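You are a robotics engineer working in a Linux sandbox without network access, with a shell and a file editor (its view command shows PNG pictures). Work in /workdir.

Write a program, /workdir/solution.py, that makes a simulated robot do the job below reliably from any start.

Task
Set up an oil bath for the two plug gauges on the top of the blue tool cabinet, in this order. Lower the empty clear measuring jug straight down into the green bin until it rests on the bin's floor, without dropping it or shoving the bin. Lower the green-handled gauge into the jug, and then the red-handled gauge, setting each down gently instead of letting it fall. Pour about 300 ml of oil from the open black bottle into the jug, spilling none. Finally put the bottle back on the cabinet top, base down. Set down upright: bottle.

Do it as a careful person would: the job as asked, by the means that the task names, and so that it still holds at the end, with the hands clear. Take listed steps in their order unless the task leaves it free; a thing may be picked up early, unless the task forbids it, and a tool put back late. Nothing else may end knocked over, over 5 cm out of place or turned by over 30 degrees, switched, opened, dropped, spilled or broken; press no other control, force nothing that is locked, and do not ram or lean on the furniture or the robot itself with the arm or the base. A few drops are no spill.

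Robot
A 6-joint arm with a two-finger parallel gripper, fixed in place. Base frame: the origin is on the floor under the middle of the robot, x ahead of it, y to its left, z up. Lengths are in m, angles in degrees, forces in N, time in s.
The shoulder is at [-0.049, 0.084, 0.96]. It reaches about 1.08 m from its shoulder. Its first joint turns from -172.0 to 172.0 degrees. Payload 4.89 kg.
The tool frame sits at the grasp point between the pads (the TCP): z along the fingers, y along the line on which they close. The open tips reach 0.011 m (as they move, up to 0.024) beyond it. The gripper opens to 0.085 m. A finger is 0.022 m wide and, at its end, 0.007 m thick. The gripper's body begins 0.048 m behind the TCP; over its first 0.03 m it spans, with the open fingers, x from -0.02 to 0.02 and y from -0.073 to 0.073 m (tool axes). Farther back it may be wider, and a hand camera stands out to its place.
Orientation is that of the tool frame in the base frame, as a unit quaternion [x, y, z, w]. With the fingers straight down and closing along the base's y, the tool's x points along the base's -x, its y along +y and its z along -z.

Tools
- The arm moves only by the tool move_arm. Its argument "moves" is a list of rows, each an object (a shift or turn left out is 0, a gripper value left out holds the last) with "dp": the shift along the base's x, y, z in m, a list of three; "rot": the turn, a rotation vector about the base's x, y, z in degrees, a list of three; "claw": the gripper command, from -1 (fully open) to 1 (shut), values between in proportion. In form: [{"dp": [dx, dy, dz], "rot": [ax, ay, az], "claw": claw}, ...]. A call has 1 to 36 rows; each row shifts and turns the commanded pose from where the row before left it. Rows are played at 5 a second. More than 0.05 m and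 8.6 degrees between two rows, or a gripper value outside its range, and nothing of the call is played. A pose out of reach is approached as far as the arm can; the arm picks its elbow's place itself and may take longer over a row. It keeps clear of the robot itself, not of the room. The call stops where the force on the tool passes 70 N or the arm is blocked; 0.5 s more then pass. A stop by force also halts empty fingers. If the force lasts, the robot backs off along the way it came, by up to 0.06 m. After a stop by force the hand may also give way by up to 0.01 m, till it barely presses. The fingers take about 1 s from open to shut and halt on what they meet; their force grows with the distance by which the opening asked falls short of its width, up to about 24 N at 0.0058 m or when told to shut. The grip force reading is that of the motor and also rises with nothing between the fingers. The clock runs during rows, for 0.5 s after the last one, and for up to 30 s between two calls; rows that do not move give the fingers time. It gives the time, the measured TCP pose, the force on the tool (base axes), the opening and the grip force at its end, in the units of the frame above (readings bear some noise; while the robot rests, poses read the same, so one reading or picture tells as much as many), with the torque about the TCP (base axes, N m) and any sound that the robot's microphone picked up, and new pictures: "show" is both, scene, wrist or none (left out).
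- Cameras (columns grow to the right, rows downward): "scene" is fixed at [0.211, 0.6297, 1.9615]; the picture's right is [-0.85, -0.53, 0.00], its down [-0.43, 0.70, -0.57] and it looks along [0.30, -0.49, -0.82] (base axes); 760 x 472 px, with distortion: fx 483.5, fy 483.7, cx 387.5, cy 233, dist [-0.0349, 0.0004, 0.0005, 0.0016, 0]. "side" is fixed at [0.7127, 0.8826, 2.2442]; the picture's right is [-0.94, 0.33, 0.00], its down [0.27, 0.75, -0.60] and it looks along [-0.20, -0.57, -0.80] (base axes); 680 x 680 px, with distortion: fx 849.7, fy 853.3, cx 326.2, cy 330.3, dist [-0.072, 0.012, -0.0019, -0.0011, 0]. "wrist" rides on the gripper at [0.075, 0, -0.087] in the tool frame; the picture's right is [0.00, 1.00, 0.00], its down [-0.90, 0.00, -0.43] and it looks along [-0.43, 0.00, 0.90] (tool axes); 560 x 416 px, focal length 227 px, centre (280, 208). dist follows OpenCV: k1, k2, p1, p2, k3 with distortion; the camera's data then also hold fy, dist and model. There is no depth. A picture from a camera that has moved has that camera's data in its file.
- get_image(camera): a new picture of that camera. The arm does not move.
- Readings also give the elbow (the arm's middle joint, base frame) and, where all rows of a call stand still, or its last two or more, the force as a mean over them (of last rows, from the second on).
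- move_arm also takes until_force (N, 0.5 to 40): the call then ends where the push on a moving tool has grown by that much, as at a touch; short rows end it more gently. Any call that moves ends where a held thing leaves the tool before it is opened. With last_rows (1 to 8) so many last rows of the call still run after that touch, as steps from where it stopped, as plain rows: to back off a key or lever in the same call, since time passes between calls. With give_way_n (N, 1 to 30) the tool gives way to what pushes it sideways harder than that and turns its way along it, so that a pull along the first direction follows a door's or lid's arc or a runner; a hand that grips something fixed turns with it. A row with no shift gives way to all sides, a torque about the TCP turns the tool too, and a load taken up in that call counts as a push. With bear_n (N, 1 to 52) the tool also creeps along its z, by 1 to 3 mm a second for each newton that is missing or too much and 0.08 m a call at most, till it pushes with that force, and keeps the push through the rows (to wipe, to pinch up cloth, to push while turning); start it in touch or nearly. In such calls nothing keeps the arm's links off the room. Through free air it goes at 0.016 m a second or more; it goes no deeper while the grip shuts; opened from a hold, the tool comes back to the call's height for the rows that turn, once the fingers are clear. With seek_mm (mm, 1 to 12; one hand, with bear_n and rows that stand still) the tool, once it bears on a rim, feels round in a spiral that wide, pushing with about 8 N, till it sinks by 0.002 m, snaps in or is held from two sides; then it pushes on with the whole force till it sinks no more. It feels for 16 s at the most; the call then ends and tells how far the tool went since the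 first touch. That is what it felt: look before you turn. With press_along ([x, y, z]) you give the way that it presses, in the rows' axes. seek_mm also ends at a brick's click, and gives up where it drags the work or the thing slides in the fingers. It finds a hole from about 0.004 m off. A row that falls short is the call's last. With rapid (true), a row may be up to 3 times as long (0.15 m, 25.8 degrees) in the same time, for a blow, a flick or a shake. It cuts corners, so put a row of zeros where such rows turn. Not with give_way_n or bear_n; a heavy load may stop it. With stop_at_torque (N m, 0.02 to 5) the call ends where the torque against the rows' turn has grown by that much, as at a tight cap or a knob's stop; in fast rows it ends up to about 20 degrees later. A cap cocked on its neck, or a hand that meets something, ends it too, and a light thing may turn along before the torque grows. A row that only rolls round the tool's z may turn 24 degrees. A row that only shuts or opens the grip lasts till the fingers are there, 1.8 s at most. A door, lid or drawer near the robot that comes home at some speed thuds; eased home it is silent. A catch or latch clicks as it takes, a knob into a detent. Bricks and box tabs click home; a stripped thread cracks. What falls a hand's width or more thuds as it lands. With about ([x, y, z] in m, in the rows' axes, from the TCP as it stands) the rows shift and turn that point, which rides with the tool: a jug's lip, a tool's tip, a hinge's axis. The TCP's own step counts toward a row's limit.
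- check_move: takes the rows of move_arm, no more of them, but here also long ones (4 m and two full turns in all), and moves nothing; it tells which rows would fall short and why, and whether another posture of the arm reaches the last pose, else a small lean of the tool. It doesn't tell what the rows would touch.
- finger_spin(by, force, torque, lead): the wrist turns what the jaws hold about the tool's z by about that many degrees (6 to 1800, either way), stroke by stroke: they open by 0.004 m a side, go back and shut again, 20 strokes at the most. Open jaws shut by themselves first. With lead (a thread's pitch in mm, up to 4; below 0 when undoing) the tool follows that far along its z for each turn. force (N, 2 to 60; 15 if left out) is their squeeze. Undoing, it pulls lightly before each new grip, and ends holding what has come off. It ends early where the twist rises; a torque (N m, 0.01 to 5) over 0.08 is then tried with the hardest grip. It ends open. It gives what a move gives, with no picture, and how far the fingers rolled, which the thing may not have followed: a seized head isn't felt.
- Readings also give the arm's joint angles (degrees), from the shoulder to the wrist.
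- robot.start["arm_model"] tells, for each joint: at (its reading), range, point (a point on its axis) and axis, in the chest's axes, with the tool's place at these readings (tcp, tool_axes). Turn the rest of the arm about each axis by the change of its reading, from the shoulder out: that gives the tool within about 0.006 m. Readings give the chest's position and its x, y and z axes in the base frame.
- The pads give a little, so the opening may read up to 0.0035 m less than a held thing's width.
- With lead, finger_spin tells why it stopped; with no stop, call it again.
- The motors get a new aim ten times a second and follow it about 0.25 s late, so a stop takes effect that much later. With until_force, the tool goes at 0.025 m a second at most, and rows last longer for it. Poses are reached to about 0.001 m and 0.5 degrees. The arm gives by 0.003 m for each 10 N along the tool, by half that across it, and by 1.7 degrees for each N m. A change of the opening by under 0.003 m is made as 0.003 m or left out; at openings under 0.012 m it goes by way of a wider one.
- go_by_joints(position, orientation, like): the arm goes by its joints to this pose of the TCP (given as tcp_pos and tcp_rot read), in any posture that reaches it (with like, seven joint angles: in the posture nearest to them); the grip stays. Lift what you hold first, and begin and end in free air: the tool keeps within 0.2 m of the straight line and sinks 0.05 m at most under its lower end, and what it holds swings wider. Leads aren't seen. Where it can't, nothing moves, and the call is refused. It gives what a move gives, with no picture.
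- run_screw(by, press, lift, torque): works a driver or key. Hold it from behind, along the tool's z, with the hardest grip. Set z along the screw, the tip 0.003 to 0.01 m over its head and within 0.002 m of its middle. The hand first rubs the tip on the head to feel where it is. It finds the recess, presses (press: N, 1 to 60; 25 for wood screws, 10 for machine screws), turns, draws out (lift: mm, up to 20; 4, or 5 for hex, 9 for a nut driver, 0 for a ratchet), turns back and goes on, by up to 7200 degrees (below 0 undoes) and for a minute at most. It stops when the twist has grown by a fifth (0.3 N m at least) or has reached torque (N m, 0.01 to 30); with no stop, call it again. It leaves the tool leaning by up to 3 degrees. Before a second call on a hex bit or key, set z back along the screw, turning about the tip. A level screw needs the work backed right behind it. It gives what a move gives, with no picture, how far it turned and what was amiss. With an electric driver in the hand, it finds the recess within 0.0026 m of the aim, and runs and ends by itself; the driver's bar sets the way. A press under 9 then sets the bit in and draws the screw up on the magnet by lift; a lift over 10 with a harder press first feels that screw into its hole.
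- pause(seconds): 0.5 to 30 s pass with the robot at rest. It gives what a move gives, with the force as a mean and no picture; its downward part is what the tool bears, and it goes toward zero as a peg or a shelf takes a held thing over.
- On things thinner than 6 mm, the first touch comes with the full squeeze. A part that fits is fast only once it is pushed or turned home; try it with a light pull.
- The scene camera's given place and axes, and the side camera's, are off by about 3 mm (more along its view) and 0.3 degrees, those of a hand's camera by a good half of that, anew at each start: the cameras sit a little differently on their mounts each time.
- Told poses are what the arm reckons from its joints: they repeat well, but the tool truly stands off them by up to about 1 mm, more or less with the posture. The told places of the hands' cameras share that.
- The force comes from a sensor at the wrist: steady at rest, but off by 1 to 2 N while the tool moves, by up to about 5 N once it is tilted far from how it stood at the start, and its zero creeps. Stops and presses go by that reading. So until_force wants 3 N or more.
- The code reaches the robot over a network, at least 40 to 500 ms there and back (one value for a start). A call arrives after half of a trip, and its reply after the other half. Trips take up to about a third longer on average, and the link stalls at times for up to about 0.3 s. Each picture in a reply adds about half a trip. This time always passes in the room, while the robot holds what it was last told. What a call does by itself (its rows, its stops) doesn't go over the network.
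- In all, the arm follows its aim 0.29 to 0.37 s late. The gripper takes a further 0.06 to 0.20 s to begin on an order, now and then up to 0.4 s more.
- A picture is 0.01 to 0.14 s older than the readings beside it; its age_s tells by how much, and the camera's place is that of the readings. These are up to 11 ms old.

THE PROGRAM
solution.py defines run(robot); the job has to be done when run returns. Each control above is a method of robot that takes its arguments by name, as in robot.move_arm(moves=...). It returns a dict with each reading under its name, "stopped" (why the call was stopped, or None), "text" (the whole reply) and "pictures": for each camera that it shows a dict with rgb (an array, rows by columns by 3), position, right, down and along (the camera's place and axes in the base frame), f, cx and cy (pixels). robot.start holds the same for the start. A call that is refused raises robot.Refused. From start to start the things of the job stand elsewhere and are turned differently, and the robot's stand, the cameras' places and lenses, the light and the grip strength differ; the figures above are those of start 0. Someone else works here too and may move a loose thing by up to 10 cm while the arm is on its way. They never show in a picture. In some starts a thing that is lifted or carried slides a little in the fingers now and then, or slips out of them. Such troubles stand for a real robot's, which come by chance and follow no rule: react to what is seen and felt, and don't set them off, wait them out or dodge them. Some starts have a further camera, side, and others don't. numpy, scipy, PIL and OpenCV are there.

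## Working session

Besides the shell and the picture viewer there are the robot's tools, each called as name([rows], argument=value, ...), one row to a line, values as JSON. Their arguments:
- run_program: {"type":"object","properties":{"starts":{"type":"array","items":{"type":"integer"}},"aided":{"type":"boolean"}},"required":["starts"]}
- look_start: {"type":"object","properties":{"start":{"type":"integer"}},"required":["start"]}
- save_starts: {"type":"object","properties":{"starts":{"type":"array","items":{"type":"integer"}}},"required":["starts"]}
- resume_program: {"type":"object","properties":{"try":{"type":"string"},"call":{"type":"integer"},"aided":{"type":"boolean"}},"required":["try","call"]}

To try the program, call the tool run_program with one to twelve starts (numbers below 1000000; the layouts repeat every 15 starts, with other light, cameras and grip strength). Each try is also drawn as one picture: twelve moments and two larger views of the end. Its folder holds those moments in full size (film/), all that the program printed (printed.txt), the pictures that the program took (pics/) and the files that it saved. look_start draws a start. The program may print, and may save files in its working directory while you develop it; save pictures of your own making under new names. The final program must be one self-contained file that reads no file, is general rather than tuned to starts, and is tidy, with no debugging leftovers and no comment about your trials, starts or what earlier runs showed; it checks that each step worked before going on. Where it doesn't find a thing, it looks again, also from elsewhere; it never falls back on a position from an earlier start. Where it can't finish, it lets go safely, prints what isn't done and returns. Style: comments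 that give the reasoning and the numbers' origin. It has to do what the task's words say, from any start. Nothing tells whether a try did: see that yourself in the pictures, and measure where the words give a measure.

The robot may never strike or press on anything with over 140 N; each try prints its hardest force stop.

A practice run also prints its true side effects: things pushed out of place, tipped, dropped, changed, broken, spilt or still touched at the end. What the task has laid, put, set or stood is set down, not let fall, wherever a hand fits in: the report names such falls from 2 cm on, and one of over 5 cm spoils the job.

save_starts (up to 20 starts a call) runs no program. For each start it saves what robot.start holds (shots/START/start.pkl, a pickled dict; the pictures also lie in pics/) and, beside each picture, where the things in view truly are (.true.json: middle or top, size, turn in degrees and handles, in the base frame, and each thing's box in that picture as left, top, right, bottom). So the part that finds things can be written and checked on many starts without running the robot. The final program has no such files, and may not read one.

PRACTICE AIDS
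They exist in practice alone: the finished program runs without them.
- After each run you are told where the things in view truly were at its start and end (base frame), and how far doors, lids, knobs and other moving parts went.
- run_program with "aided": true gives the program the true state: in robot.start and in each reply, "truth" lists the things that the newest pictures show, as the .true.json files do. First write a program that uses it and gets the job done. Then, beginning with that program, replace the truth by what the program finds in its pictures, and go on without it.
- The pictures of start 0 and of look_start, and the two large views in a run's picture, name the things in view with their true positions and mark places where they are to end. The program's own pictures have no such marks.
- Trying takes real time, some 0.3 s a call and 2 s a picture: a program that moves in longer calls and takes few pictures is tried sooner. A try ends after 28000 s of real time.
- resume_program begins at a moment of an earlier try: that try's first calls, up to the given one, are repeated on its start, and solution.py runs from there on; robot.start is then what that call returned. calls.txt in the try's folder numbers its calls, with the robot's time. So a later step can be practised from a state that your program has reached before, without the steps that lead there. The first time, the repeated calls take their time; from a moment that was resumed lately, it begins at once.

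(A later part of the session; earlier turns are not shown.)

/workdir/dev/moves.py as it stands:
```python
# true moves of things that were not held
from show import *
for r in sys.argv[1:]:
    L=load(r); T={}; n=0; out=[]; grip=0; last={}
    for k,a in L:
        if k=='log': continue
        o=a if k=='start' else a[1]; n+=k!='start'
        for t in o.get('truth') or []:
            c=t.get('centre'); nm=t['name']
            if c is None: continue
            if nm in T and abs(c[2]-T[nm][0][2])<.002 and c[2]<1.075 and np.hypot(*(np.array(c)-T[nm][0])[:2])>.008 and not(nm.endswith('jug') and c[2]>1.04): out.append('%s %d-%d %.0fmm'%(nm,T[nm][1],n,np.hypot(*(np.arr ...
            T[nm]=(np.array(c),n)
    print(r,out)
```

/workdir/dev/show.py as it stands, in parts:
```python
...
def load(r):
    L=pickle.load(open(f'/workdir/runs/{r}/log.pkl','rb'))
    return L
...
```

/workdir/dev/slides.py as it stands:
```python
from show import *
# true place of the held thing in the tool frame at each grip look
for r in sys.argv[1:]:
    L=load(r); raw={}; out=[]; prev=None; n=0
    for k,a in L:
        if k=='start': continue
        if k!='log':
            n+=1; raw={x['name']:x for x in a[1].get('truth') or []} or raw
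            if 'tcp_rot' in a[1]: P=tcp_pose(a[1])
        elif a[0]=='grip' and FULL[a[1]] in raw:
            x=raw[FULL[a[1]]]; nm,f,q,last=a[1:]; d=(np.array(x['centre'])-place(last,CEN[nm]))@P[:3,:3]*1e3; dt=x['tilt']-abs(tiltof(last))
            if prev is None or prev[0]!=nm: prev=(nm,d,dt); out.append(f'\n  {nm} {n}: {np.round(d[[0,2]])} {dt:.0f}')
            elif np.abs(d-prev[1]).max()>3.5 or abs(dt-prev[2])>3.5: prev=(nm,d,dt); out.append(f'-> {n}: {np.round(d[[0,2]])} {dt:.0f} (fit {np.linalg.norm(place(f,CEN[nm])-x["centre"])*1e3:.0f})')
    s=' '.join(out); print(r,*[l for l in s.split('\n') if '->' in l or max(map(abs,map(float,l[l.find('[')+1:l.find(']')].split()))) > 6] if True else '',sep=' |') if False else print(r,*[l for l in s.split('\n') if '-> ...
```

run_program(starts=[15,16,17,18,19,20,21,22,23,24,25,29], aided=true)

```text
start 15: the program ran to its end; ended at 415 s after 271 calls; force stops 0; side effects: none; picture: runs/023_start15/film.png
truly, at the start (base frame, m): measuring jug middle [0.484, 0.28, 1.032], turned -90.0 degrees; parts bin middle [0.555, -0.091, 1.022], turned -178.0 degrees; green plug gauge middle [0.681, 0.345, 1.008], turned 97.0 degrees; red plug gauge middle [0.767, 0.294, 1.008], turned 8.0 degrees; motor oil bottle middle [0.498, 0.104, 1.071], turned 157.0 degrees; tool cabinet top top [0.618, 0.12, 0.96], turned -90.0 degrees
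truly, at the end (base frame, m): measuring jug middle [0.559, -0.088, 1.036], turned 89.0 degrees; parts bin middle [0.555, -0.091, 1.022], turned -178.0 degrees; green plug gauge middle [0.582, -0.104, 1.016], turned 84.0 degrees; red plug gauge middle [0.536, -0.099, 1.016], turned -176.0 degrees; motor oil bottle middle [0.494, 0.105, 1.071], turned 157.0 degrees; tool cabinet top top [0.618, 0.12, 0.96], turned -90.0 degrees; ink pad middle [0.68, 0.135, 0.968], turned -90.0 degrees; rubber stamp middle [0.68, 0.275, 0.999], turned -90.0 degrees; lid middle [0.78, 0.075, 0.971], turned -90.0 degrees; top tool cabinet drawer middle [0.516, 0.12, 0.863], slid to 0.0 (shut 0.0, open 0.375)
truly, parts that move: top tool cabinet drawer slides from 0 (shut) to 375 (open) mm: 0 at the start, 0 to 0 on the way, 0 at the end; second tool cabinet drawer slides from 0 (shut) to 375 (open) mm: 0 at the start, 0 to 0 on the way, 0 at the end; third tool cabinet drawer slides from 0 (shut) to 375 (open) mm: 0 at the start, 0 to 0 on the way, 0 at the end
Oil by weight: 327 ml; by its level: 321 ml
Done.

start 16: the program ran to its end; ended at 414 s after 278 calls; force stops 0; side effects: none; picture: runs/023_start16/film.png
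truly, at the start (base frame, m): measuring jug middle [0.476, 0.366, 1.032], turned 86.0 degrees; parts bin middle [0.603, -0.13, 1.022], turned 92.0 degrees; green plug gauge middle [0.767, 0.285, 1.008], turned 37.0 degrees; red plug gauge middle [0.697, 0.349, 1.008], turned 76.0 degrees; motor oil bottle middle [0.446, 0.16, 1.071], turned -75.0 degrees; tool cabinet top top [0.618, 0.12, 0.96], turned -90.0 degrees
truly, at the end (base frame, m): measuring jug middle [0.6, -0.127, 1.036], turned 3.0 degrees; parts bin middle [0.603, -0.13, 1.022], turned 92.0 degrees; green plug gauge middle [0.571, -0.142, 1.016], turned -101.0 degrees; red plug gauge middle [0.606, -0.114, 1.016], turned 122.0 degrees; motor oil bottle middle [0.447, 0.156, 1.071], turned -75.0 degrees; tool cabinet top top [0.618, 0.12, 0.96], turned -90.0 degrees; ink pad middle [0.645, 0.16, 0.968], turned -90.0 degrees; lid middle [0.745, 0.1, 0.971], turned -90.0 degrees; rubber stamp middle [0.645, 0.3, 0.999], turned -90.0 degrees; top tool cabinet drawer middle [0.516, 0.12, 0.863], slid to 0.0 (shut 0.0, open 0.375)
truly, parts that move: top tool cabinet drawer slides from 0 (shut) to 375 (open) mm: 0 at the start, 0 to 0 on the way, 0 at the end; second tool cabinet drawer slides from 0 (shut) to 375 (open) mm: 0 at the start, 0 to 0 on the way, 0 at the end; third tool cabinet drawer slides from 0 (shut) to 375 (open) mm: 0 at the start, 0 to 0 on the way, 0 at the end
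lowering the jug into the bin: the measuring jug is not where it was
Oil by weight: 314 ml; by its level: 308 ml
Done.

start 17: the program ran to its end; ended at 538 s after 307 calls; force stops 0; side effects: none; picture: runs/023_start17/film.png
truly, at the start (base frame, m): measuring jug middle [0.531, 0.264, 1.032], turned 99.0 degrees; parts bin middle [0.651, -0.133, 1.022], turned 98.0 degrees; green plug gauge middle [0.804, 0.262, 1.008], turned 69.0 degrees; red plug gauge middle [0.853, 0.323, 1.008], turned 64.0 degrees; motor oil bottle middle [0.555, 0.09, 1.071], turned 134.0 degrees; tool cabinet top top [0.668, 0.07, 0.96], turned -90.0 degrees
truly, at the end (base frame, m): measuring jug middle [0.649, -0.128, 1.036], turned 10.0 degrees; parts bin middle [0.651, -0.133, 1.022], turned 98.0 degrees; green plug gauge middle [0.64, -0.152, 1.016], turned -12.0 degrees; red plug gauge middle [0.63, -0.109, 1.016], turned 166.0 degrees; motor oil bottle middle [0.562, 0.195, 1.071], turned 135.0 degrees; tool cabinet top top [0.668, 0.07, 0.96], turned -90.0 degrees; ink pad middle [0.73, 0.072, 0.968], turned -90.0 degrees; rubber stamp middle [0.73, 0.212, 0.999], turned -90.0 degrees; lid middle [0.83, 0.012, 0.971], turned -90.0 degrees; top tool cabinet drawer middle [0.566, 0.07, 0.863], slid to 0.0 (shut 0.0, open 0.375)
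truly, parts that move: top tool cabinet drawer slides from 0 (shut) to 375 (open) mm: 0 at the start, 0 to 0 on the way, 0 at the end; second tool cabinet drawer slides from 0 (shut) to 375 (open) mm: 0 at the start, 0 to 0 on the way, 0 at the end; third tool cabinet drawer slides from 0 (shut) to 375 (open) mm: 0 at the start, 0 to 0 on the way, 0 at the end
Oil by weight: 307 ml; by its level: 302 ml
Done.

start 18: the program ran to its end; ended at 473 s after 301 calls; force stops 0; side effects: none; picture: runs/023_start18/film.png
truly, at the start (base frame, m): measuring jug middle [0.486, 0.288, 1.032], turned -117.0 degrees; parts bin middle [0.593, -0.15, 1.022], turned -90.0 degrees; green plug gauge middle [0.727, 0.318, 1.008], turned -45.0 degrees; red plug gauge middle [0.755, 0.228, 1.008], turned 148.0 degrees; motor oil bottle middle [0.652, -0.03, 1.071], turned 1.0 degrees; tool cabinet top top [0.618, 0.07, 0.96], turned -90.0 degrees
truly, at the end (base frame, m): measuring jug middle [0.592, -0.147, 1.036], turned 180.0 degrees; parts bin middle [0.593, -0.15, 1.022], turned -90.0 degrees; green plug gauge middle [0.623, -0.164, 1.016], turned -76.0 degrees; red plug gauge middle [0.59, -0.128, 1.016], turned -82.0 degrees; motor oil bottle middle [0.574, 0.07, 1.071], turned -91.0 degrees; tool cabinet top top [0.618, 0.07, 0.96], turned -90.0 degrees; ink pad middle [0.703, 0.11, 0.968], turned -90.0 degrees; lid middle [0.803, 0.05, 0.971], turned -90.0 degrees; rubber stamp middle [0.703, 0.25, 0.999], turned -90.0 degrees; top tool cabinet drawer middle [0.516, 0.07, 0.863], slid to 0.0 (shut 0.0, open 0.375)
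truly, parts that move: top tool cabinet drawer slides from 0 (shut) to 375 (open) mm: 0 at the start, 0 to 0 on the way, 0 at the end; second tool cabinet drawer slides from 0 (shut) to 375 (open) mm: 0 at the start, 0 to 0 on the way, 0 at the end; third tool cabinet drawer slides from 0 (shut) to 375 (open) mm: 0 at the start, 0 to 0 on the way, 0 at the end
Oil by weight: 328 ml; by its level: 344 ml
Done.

start 19: the program ran to its end; ended at 418 s after 283 calls; force stops 0; side effects: none; picture: runs/023_start19/film.png
truly, at the start (base frame, m): measuring jug middle [0.474, 0.375, 1.032], turned 110.0 degrees; parts bin middle [0.65, -0.129, 1.022], turned 84.0 degrees; green plug gauge middle [0.804, 0.239, 1.008], turned 3.0 degrees; red plug gauge middle [0.789, 0.37, 1.008], turned -128.0 degrees; motor oil bottle middle [0.471, 0.182, 1.071], turned 13.0 degrees; tool cabinet top top [0.618, 0.12, 0.96], turned -90.0 degrees; box of panel pins middle [0.462, -0.441, 1.398], turned -85.0 degrees
truly, at the end (base frame, m): measuring jug middle [0.648, -0.126, 1.036], turned -5.0 degrees; parts bin middle [0.65, -0.129, 1.022], turned 84.0 degrees; green plug gauge middle [0.616, -0.139, 1.016], turned -137.0 degrees; red plug gauge middle [0.654, -0.114, 1.016], turned -99.0 degrees; motor oil bottle middle [0.475, 0.182, 1.071], turned 14.0 degrees; tool cabinet top top [0.618, 0.12, 0.96], turned -90.0 degrees; ink pad middle [0.658, 0.16, 0.968], turned -90.0 degrees; lid middle [0.758, 0.1, 0.971], turned -90.0 degrees; rubber stamp middle [0.658, 0.3, 0.999], turned -90.0 degrees; top tool cabinet drawer middle [0.516, 0.12, 0.863], slid to 0.0 (shut 0.0, open 0.375)
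truly, parts that move: top tool cabinet drawer slides from 0 (shut) to 375 (open) mm: 0 at the start, 0 to 0 on the way, 0 at the end; second tool cabinet drawer slides from 0 (shut) to 375 (open) mm: 0 at the start, 0 to 0 on the way, 0 at the end; third tool cabinet drawer slides from 0 (shut) to 375 (open) mm: 0 at the start, 0 to 0 on the way, 0 at the end
Oil by weight: 285 ml; by its level: 286 ml
Done.

start 20: the program ran to its end; ended at 420 s after 276 calls; force stops 0; side effects: none; picture: runs/023_start20/film.png
truly, at the start (base frame, m): measuring jug middle [0.505, 0.269, 1.032], turned 116.0 degrees; parts bin middle [0.587, -0.197, 1.022], turned -83.0 degrees; green plug gauge middle [0.786, 0.26, 1.008], turned 108.0 degrees; red plug gauge middle [0.763, 0.202, 1.008], turned 159.0 degrees; motor oil bottle middle [0.464, 0.091, 1.071], turned -161.0 degrees; tool cabinet top top [0.618, 0.02, 0.96], turned -90.0 degrees
truly, at the end (base frame, m): measuring jug middle [0.586, -0.194, 1.036], turned 8.0 degrees; parts bin middle [0.587, -0.197, 1.022], turned -83.0 degrees; green plug gauge middle [0.575, -0.218, 1.016], turned 8.0 degrees; red plug gauge middle [0.568, -0.174, 1.016], turned -110.0 degrees; motor oil bottle middle [0.465, 0.091, 1.071], turned -161.0 degrees; tool cabinet top top [0.618, 0.02, 0.96], turned -90.0 degrees; ink pad middle [0.68, 0.089, 0.968], turned -90.0 degrees; lid middle [0.78, 0.029, 0.971], turned -90.0 degrees; rubber stamp middle [0.68, 0.229, 0.999], turned -90.0 degrees; top tool cabinet drawer middle [0.516, 0.02, 0.863], slid to 0.0 (shut 0.0, open 0.375)
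truly, parts that move: top tool cabinet drawer slides from 0 (shut) to 375 (open) mm: 0 at the start, 0 to 0 on the way, 0 at the end; second tool cabinet drawer slides from 0 (shut) to 375 (open) mm: 0 at the start, 0 to 0 on the way, 0 at the end; third tool cabinet drawer slides from 0 (shut) to 375 (open) mm: 0 at the start, 0 to 0 on the way, 0 at the end
Oil by weight: 321 ml; by its level: 323 ml
Done.

start 21: the program ran to its end; ended at 421 s after 271 calls; force stops 0; side effects: none; picture: runs/023_start21/film.png
truly, at the start (base frame, m): measuring jug middle [0.496, 0.264, 1.032], turned -175.0 degrees; parts bin middle [0.687, -0.19, 1.022], turned 118.0 degrees; green plug gauge middle [0.803, 0.188, 1.008], turned 131.0 degrees; red plug gauge middle [0.76, 0.083, 1.008], turned 53.0 degrees; motor oil bottle middle [0.468, -0.089, 1.071], turned -41.0 degrees; tool cabinet top top [0.618, 0.02, 0.96], turned -90.0 degrees; rubber stamp middle [0.623, 0.2, 0.999], turned -90.0 degrees
truly, at the end (base frame, m): measuring jug middle [0.686, -0.19, 1.036], turned 29.0 degrees; parts bin middle [0.687, -0.19, 1.022], turned 118.0 degrees; green plug gauge middle [0.684, -0.215, 1.016], turned 72.0 degrees; red plug gauge middle [0.659, -0.175, 1.016], turned 175.0 degrees; motor oil bottle middle [0.466, -0.088, 1.071], turned -40.0 degrees; tool cabinet top top [0.618, 0.02, 0.96], turned -90.0 degrees; lid middle [0.723, 0.0, 0.971], turned -90.0 degrees; ink pad middle [0.623, 0.06, 0.968], turned -90.0 degrees; rubber stamp middle [0.623, 0.2, 0.999], turned -90.0 degrees; top tool cabinet drawer middle [0.516, 0.02, 0.863], slid to 0.0 (shut 0.0, open 0.375)
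truly, parts that move: top tool cabinet drawer slides from 0 (shut) to 375 (open) mm: 0 at the start, 0 to 0 on the way, 0 at the end; second tool cabinet drawer slides from 0 (shut) to 375 (open) mm: 0 at the start, 0 to 0 on the way, 0 at the end; third tool cabinet drawer slides from 0 (shut) to 375 (open) mm: 0 at the start, 0 to 0 on the way, 0 at the end
Oil by weight: 294 ml; by its level: 304 ml
Done.

start 22: the program ran to its end; ended at 498 s after 317 calls; force stops 0; side effects: none; picture: runs/023_start22/film.png
truly, at the start (base frame, m): measuring jug middle [0.505, 0.328, 1.032], turned 155.0 degrees; parts bin middle [0.587, -0.133, 1.022], turned -88.0 degrees; green plug gauge middle [0.732, 0.171, 1.008], turned -43.0 degrees; red plug gauge middle [0.716, 0.31, 1.008], turned -171.0 degrees; motor oil bottle middle [0.491, 0.047, 1.071], turned 143.0 degrees; tool cabinet top top [0.618, 0.07, 0.96], turned -90.0 degrees; box of panel pins middle [0.462, -0.491, 1.398], turned -85.0 degrees
truly, at the end (base frame, m): measuring jug middle [0.587, -0.134, 1.036], turned 2.0 degrees; parts bin middle [0.587, -0.133, 1.022], turned -88.0 degrees; green plug gauge middle [0.575, -0.156, 1.016], turned -121.0 degrees; red plug gauge middle [0.57, -0.111, 1.016], turned -72.0 degrees; motor oil bottle middle [0.5, 0.15, 1.071], turned 150.0 degrees; tool cabinet top top [0.618, 0.07, 0.96], turned -90.0 degrees; ink pad middle [0.68, 0.077, 0.968], turned -90.0 degrees; rubber stamp middle [0.68, 0.217, 0.999], turned -90.0 degrees; lid middle [0.78, 0.017, 0.971], turned -90.0 degrees; top tool cabinet drawer middle [0.516, 0.07, 0.863], slid to 0.0 (shut 0.0, open 0.375)
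truly, parts that move: top tool cabinet drawer slides from 0 (shut) to 375 (open) mm: 0 at the start, 0 to 0 on the way, 0 at the end; second tool cabinet drawer slides from 0 (shut) to 375 (open) mm: 0 at the start, 0 to 0 on the way, 0 at the end; third tool cabinet drawer slides from 0 (shut) to 375 (open) mm: 0 at the start, 0 to 0 on the way, 0 at the end
Oil by weight: 326 ml; by its level: 327 ml
Done.

start 23: the program ran to its end; ended at 491 s after 314 calls; force stops 0; side effects: none; picture: runs/023_start23/film.png
truly, at the start (base frame, m): measuring jug middle [0.577, 0.251, 1.032], turned 161.0 degrees; parts bin middle [0.581, -0.208, 1.022], turned 97.0 degrees; green plug gauge middle [0.76, 0.322, 1.008], turned 38.0 degrees; red plug gauge middle [0.795, 0.191, 1.008], turned -117.0 degrees; motor oil bottle middle [0.531, -0.041, 1.071], turned 171.0 degrees; tool cabinet top top [0.618, 0.02, 0.96], turned -90.0 degrees
truly, at the end (base frame, m): measuring jug middle [0.579, -0.207, 1.036], turned 9.0 degrees; parts bin middle [0.581, -0.208, 1.022], turned 97.0 degrees; green plug gauge middle [0.561, -0.184, 1.016], turned 130.0 degrees; red plug gauge middle [0.571, -0.23, 1.016], turned 170.0 degrees; motor oil bottle middle [0.477, 0.039, 1.071], turned 30.0 degrees; tool cabinet top top [0.618, 0.02, 0.96], turned -90.0 degrees; ink pad middle [0.71, 0.06, 0.968], turned -90.0 degrees; rubber stamp middle [0.71, 0.2, 0.999], turned -90.0 degrees; lid middle [0.81, 0.0, 0.971], turned -90.0 degrees; top tool cabinet drawer middle [0.516, 0.02, 0.863], slid to 0.0 (shut 0.0, open 0.375)
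truly, parts that move: top tool cabinet drawer slides from 0 (shut) to 375 (open) mm: 0 at the start, 0 to 0 on the way, 0 at the end; second tool cabinet drawer slides from 0 (shut) to 375 (open) mm: 0 at the start, 0 to 0 on the way, 0 at the end; third tool cabinet drawer slides from 0 (shut) to 375 (open) mm: 0 at the start, 0 to 0 on the way, 0 at the end
Oil by weight: 289 ml; by its level: 290 ml
Done.

start 24: the program ran to its end; ended at 415 s after 261 calls; force stops 0; side effects: none; picture: runs/023_start24/film.png
truly, at the start (base frame, m): measuring jug middle [0.535, 0.306, 1.032], turned -90.0 degrees; parts bin middle [0.693, -0.107, 1.022], turned 87.0 degrees; green plug gauge middle [0.802, 0.232, 1.008], turned 51.0 degrees; red plug gauge middle [0.773, 0.357, 1.008], turned -1.0 degrees; motor oil bottle middle [0.486, 0.159, 1.071], turned -161.0 degrees; tool cabinet top top [0.618, 0.07, 0.96], turned -90.0 degrees
truly, at the end (base frame, m): measuring jug middle [0.694, -0.108, 1.036], turned 173.0 degrees; parts bin middle [0.693, -0.107, 1.022], turned 87.0 degrees; green plug gauge middle [0.71, -0.087, 1.016], turned 133.0 degrees; red plug gauge middle [0.706, -0.132, 1.016], turned -97.0 degrees; motor oil bottle middle [0.485, 0.159, 1.071], turned -161.0 degrees; tool cabinet top top [0.618, 0.07, 0.96], turned -90.0 degrees; lid middle [0.78, 0.077, 0.971], turned -90.0 degrees; ink pad middle [0.68, 0.137, 0.968], turned -90.0 degrees; rubber stamp middle [0.68, 0.277, 0.999], turned -90.0 degrees; top tool cabinet drawer middle [0.516, 0.07, 0.863], slid to 0.0 (shut 0.0, open 0.375)
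truly, parts that move: top tool cabinet drawer slides from 0 (shut) to 375 (open) mm: 0 at the start, 0 to 0 on the way, 0 at the end; second tool cabinet drawer slides from 0 (shut) to 375 (open) mm: 0 at the start, 0 to 0 on the way, 0 at the end; third tool cabinet drawer slides from 0 (shut) to 375 (open) mm: 0 at the start, 0 to 0 on the way, 0 at the end
Oil by weight: 312 ml; by its level: 323 ml
Done.

start 25: the program ran to its end; ended at 537 s after 310 calls; force stops 0; side effects: none; picture: runs/023_start25/film.png
truly, at the start (base frame, m): measuring jug middle [0.481, 0.238, 1.032], turned -35.0 degrees; parts bin middle [0.582, -0.089, 1.022], turned -101.0 degrees; green plug gauge middle [0.8, 0.238, 1.008], turned -159.0 degrees; red plug gauge middle [0.816, 0.34, 1.008], turned -103.0 degrees; motor oil bottle middle [0.51, 0.068, 1.071], turned 0.0 degrees; tool cabinet top top [0.618, 0.07, 0.96], turned -90.0 degrees
truly, at the end (base frame, m): measuring jug middle [0.583, -0.093, 1.036], turned 167.0 degrees; parts bin middle [0.582, -0.089, 1.022], turned -101.0 degrees; green plug gauge middle [0.601, -0.074, 1.016], turned -76.0 degrees; red plug gauge middle [0.593, -0.118, 1.016], turned 157.0 degrees; motor oil bottle middle [0.479, 0.158, 1.071], turned -147.0 degrees; tool cabinet top top [0.618, 0.07, 0.96], turned -90.0 degrees; ink pad middle [0.68, 0.128, 0.968], turned -90.0 degrees; rubber stamp middle [0.68, 0.268, 0.999], turned -90.0 degrees; lid middle [0.78, 0.068, 0.971], turned -90.0 degrees; top tool cabinet drawer middle [0.516, 0.07, 0.863], slid to 0.0 (shut 0.0, open 0.375)
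truly, parts that move: top tool cabinet drawer slides from 0 (shut) to 375 (open) mm: 0 at the start, 0 to 0 on the way, 0 at the end; second tool cabinet drawer slides from 0 (shut) to 375 (open) mm: 0 at the start, 0 to 0 on the way, 0 at the end; third tool cabinet drawer slides from 0 (shut) to 375 (open) mm: 0 at the start, 0 to 0 on the way, 0 at the end
Oil by weight: 319 ml; by its level: 331 ml
Done.

start 29: the program ran to its end; ended at 473 s after 289 calls; force stops 0; side effects: none; picture: runs/023_start29/film.png
truly, at the start (base frame, m): measuring jug middle [0.173, 0.535, 1.032], turned 135.0 degrees; parts bin middle [0.535, 0.427, 1.022], turned -43.0 degrees; green plug gauge middle [0.447, 0.741, 1.008], turned 45.0 degrees; red plug gauge middle [0.52, 0.702, 1.008], turned -117.0 degrees; motor oil bottle middle [0.336, 0.463, 1.071], turned -46.0 degrees; tool cabinet top top [0.423, 0.522, 0.96], turned -45.0 degrees
truly, at the end (base frame, m): measuring jug middle [0.537, 0.427, 1.036], turned -131.0 degrees; parts bin middle [0.535, 0.427, 1.022], turned -43.0 degrees; green plug gauge middle [0.528, 0.454, 1.016], turned 139.0 degrees; red plug gauge middle [0.563, 0.422, 1.016], turned 165.0 degrees; motor oil bottle middle [0.236, 0.502, 1.071], turned 90.0 degrees; tool cabinet top top [0.423, 0.522, 0.96], turned -45.0 degrees; ink pad middle [0.456, 0.612, 0.968], turned -45.0 degrees; rubber stamp middle [0.358, 0.711, 0.999], turned -45.0 degrees; lid middle [0.57, 0.641, 0.971], turned -45.0 degrees; top tool cabinet drawer middle [0.35, 0.45, 0.863], slid to 0.0 (shut 0.0, open 0.375)
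truly, parts that move: top tool cabinet drawer slides from 0 (shut) to 375 (open) mm: 0 at the start, 0 to 0 on the way, 0 at the end; second tool cabinet drawer slides from 0 (shut) to 375 (open) mm: 0 at the start, 0 to 0 on the way, 0 at the end; third tool cabinet drawer slides from 0 (shut) to 375 (open) mm: 0 at the start, 0 to 0 on the way, 0 at the end
Oil by weight: 312 ml; by its level: 306 ml
Done.
```

```bash
cd /workdir && rm -rf dev/src_023 && cp -r src dev/src_023; R=$(ls runs | grep ^023); python dev/moves.py $R | grep -v '\[\]'; python dev/slides.py $R | cut -c1-220; cat > dev/t39.py <<'E'
from show import *
for r in sys.argv[1:]:
    L=load(r); out=[]; m=None; prev=0
    for k,a in L:
        if k!='log': continue
        if a[0]=='meter': m=a
        if a[0]=='poured':
            want=300-prev; want=want if want<150 else .7*want
            out.append('want %.0f meter %.0f(+%.0f) weighed %.0f'%(want,m[2],1.1*m[3],a[1]-prev)); prev=a[1]
    t=[(a[1][0],round(a[3][2]*1e3)) for k,a in L if k=='log' and a[0]=='touch']
    print(r[4:],' | '.join(out),t)
E
python dev/t39.py $R
```

```text
023_start16 ['measuring jug 19-20 59mm', 'measuring jug 21-22 17mm']
023_start15
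023_start16 |  bottle 135: [-1. -4.] -0 -> 150: [-1. -4.] -5 (fit 3)
023_start17 |  bottle 139: [-2.  6.] 1 -> 143: [-6.  6.] -2 (fit 2) -> 166: [-2. -3.] -0 (fit 3)
023_start18 |  bottle 129: [-0.  6.] 1 -> 156: [-0. -2.] -0 (fit 5) -> 251: [-1. -3.] -7 (fit 4) -> 288: [-0. -3.] -2 (fit 2)
023_start19 |  bottle 129: [ 0. -2.] -0 -> 219: [ 0. -1.] -4 (fit 4) -> 267: [-1. -2.] 4 (fit 3) -> 270: [-1. -2.] -6 (fit 7)
023_start20 |  bottle 125: [-1. -3.] -0 -> 141: [-2. -4.] -5 (fit 6)
023_start21
023_start22 |  bottle 133: [ 0. -0.] -0 -> 137: [-7.  7.] -5 (fit 3) -> 160: [-1. -3.] -0 (fit 6)
023_start23 |  bottle 133: [-1. -0.] -0 -> 137: [-5.  2.] -4 (fit 3) -> 164: [-0. -3.] -0 (fit 3) -> 180: [-1. -3.] -7 (fit 3)
023_start24 |  bottle 123: [-2. -2.] 0 -> 217: [-2. -3.] -7 (fit 4)
023_start25 |  bottle 131: [-2.  7.] 1 -> 135: [-5.  6.] -2 (fit 4) -> 158: [-1. -3.] -0 (fit 5)
023_start29
start15 want 210 meter 200(+6) weighed 213 | want 87 meter 104(+4) weighed 114 [('j', 2), ('g', -1), ('r', 0), ('b', -1)]
start16 want 210 meter 207(+5) weighed 245 | want 55 meter 48(+5) weighed 69 [('j', 1), ('g', 0), ('r', 0), ('b', -3)]
start17 want 210 meter 209(+5) weighed 240 | want 60 meter 54(+3) weighed 67 [('j', -1), ('g', 0), ('r', 1), ('b', -4), ('b', -1)]
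start18 want 210 meter 206(+6) weighed 215 | want 85 meter 98(+2) weighed 113 [('j', 2), ('g', 0), ('r', 0), ('b', -4), ('b', 0)]
start19 want 210 meter 232(+4) weighed 243 | want 57 meter 49(+4) weighed 43 [('j', 1), ('g', -1), ('r', -1), ('b', -2)]
start20 want 210 meter 203(+10) weighed 187 | want 113 meter 130(+4) weighed 134 [('j', 0), ('g', 0), ('r', 0), ('b', -2)]
start21 want 210 meter 211(+3) weighed 225 | want 75 meter 72(+5) weighed 69 [('j', -1), ('g', -1), ('r', 1), ('b', -3)]
start22 want 210 meter 203(+7) weighed 177 | want 123 meter 113(+2) weighed 149 [('j', 0), ('g', 0), ('r', -1), ('b', -2), ('b', -3)]
start23 want 210 meter 214(+2) weighed 214 | want 86 meter 91(+4) weighed 75 [('j', 2), ('g', 1), ('r', 0), ('b', -4), ('b', 0)]
start24 want 210 meter 212(+4) weighed 246 | want 54 meter 48(+4) weighed 66 [('j', 0), ('g', 0), ('r', 0), ('b', -3)]
start25 want 210 meter 229(+3) weighed 217 | want 83 meter 90(+2) weighed 102 [('j', 2), ('g', 1), ('r', 0), ('b', -2), ('b', 0)]
start29 want 210 meter 219(+3) weighed 234 | want 66 meter 59(+4) weighed 78 [('j', 2), ('g', 0), ('r', 0), ('b', -3)]
```

View /workdir/runs/023_start18/film.png

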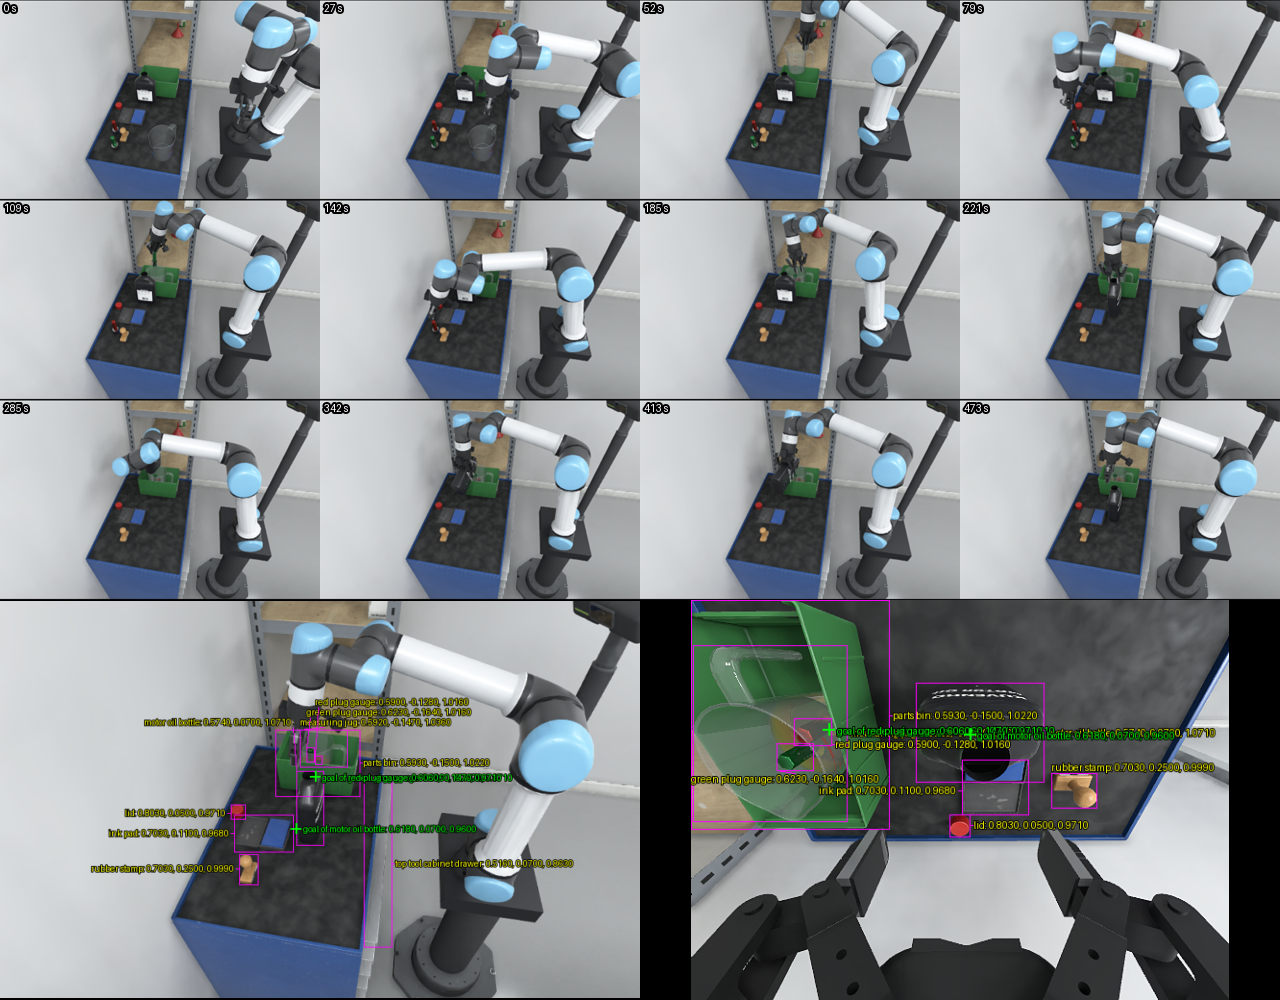

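```bash
cd /workdir && wc -l src/*.py && cat dev/build.sh && cat dev/wrap.py && cat src/10_head.py
```

```text
  105 src/10_head.py
  408 src/20_vision.py
  336 src/30_arm.py
  615 src/40_job.py
 1464 total
cd /workdir; cat src/*.py dev/wrap.py "$@" > solution.py; python -c "import ast;ast.parse(open('solution.py').read())"


# ---- development wrapper
import pickle, traceback, time
_LOG = []
def LOG(*a): _LOG.append(('log', a))
class _Proxy:
    def __init__(s, r): s.r = r; s.start = r.start; s.Refused = r.Refused; _LOG.append(('start', dict(r.start)))
    def __getattr__(s, n):
        f = getattr(s.r, n)
        def g(**k):
            o = f(**k); d = dict(o)
            if d.get('pictures'):
                d['pictures'] = {c: {**p, 'rgb': cv2.imencode('.png', p['rgb'])[1]} for c, p in d['pictures'].items()}
            _LOG.append((n, (k, d))); return o
        return g
_run = run
def run(robot):
    try: _run(_Proxy(robot))
    except Exception: traceback.print_exc()
    finally:
        out = [(n, tuple(vars(x) if isinstance(x, Fit) else x for x in a)) if n == 'log' else (n, a) for n, a in _LOG]
        pickle.dump(out, open('log.pkl', 'wb'))
"""Set up an oil bath: jug into the bin, two gauges into the jug, 300 ml of oil, bottle back.

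Things are found by fitting their outlines to the pictures, and looked at again just before the
hand gets to them.  Each move is tried on a sphere model of the arm first, each set-down ends at
a felt touch, and the oil is weighed out with the wrist's force sensor.

Units are m, degrees, N and s.  A "pose" is a 4 by 4 matrix in the base frame; a thing's own
origin is the middle of its underside.
"""
from dataclasses import dataclass, field
from itertools import chain, islice

import cv2
import numpy as np
from scipy.spatial.transform import Rotation

# Sizes of the furniture and the things, measured in calibrated pictures of them.
TOP = 0.96                     # the mat on the cabinet, above the floor
MAT = (0.218, 0.328)           # its half depth and half width, inside the blue lip
WALL = 0.235                   # from the mat's middle to the wall behind it
SHELF = 0.435                  # from the mat's middle to the shelving on its right
BIN = (0.1175, 0.075, 0.125)   # half length, half width, height; its x points to the low front
FLOOR = 0.004                  # thickness of the bin's floor, and of the jug's
JUG_R, JUG_H = 0.0585, 0.145   # the jug's rim; its x points to the handle
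JUG_FOOT_R, SPOUT_R, HANDLE_R = 0.047, 0.073, 0.101
JUG_FLOOR_R, JUG_SLOPE = 0.046, 0.085  # inside: radius of the floor, and its growth with height
JUG_MARKS = (0.0025, 0.0383, 0.054, 0.0685, 0.096), (0, 250, 375, 500, 750)  # heights, ml
GAUGE_H, GAUGE_R = 0.097, 0.0091  # the six-sided handle: between its flats and its corners
PLUG_H, PLUG_R = 0.029, 0.0174
BOTTLE_H, NECK_R = 0.213, 0.016  # its x lies along the wide side
# Cross sections of the bottle: height, half width, half thickness, power of the superellipse.
BOTTLE = [(0.004, 0.0575, 0.028, 5.0), (0.147, 0.059, 0.0288, 4.5), (0.155, 0.0565, 0.0285, 4.3),
          (0.163, 0.0535, 0.0252, 3.9), (0.173, 0.0435, 0.0222, 3.2), (0.183, 0.0345, 0.0235, 2.5),
          (0.190, 0.0236, 0.0216, 2.8), (0.197, 0.018, 0.018, 2.0), (BOTTLE_H, NECK_R, NECK_R, 2.0)]

UP, LEVEL = np.eye(3)[2], np.eye(3)[:2]


class Trouble(Exception):
    """A step cannot be finished."""


# ---------------------------------------------------------------- geometry

def unit(yaw):
    """Level unit vector, or an array of them."""
    yaw = np.radians(yaw)
    return np.stack([np.cos(yaw), np.sin(yaw), np.zeros_like(yaw)], -1)


def bearing(v):
    return np.degrees(np.arctan2(v[..., 1], v[..., 0]))


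def wrap(angle):
    return (angle + 180) % 360 - 180


def upright(position, yaw):
    pose = np.eye(4)
    pose[:3] = np.array([unit(yaw), unit(yaw + 90), UP, position]).T
    return pose


def origin(pose):
    return pose[..., :3, 3]


def yaw_of(pose):
    return bearing(pose[:3, 0])


def place(pose, local):
    """Points given in a pose's own frame, in the base frame."""
    return np.asarray(local, float) @ pose[:3, :3].T + origin(pose)


def local_to(pose, points):
    return (np.asarray(points, float) - origin(pose)) @ pose[:3, :3]


def shifted(pose, shift):
    pose = pose.copy()
    pose[:3, 3] += shift
    return pose


def turned(pose, axis, angle, pivot):
    turn = np.eye(4)
    turn[:3, :3] = Rotation.from_rotvec(np.radians(angle) * axis).as_matrix()
    return shifted(turn @ shifted(pose, -pivot), pivot)


def apart(a, b):
    """Level distance between two poses."""
    return float(np.hypot(*(origin(a) - origin(b))[:2]))


def ring(a, b, z, count=24, power=2.0):
    """A level superellipse, anticlockwise: an ellipse at power 2, boxier above."""
    t = np.arange(count) * 2 * np.pi / count
    c, s = np.cos(t), np.sin(t)
    return np.stack([a * np.sign(c) * abs(c) ** (2 / power),
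                     b * np.sign(s) * abs(s) ** (2 / power), np.full(count, z)], 1)
```

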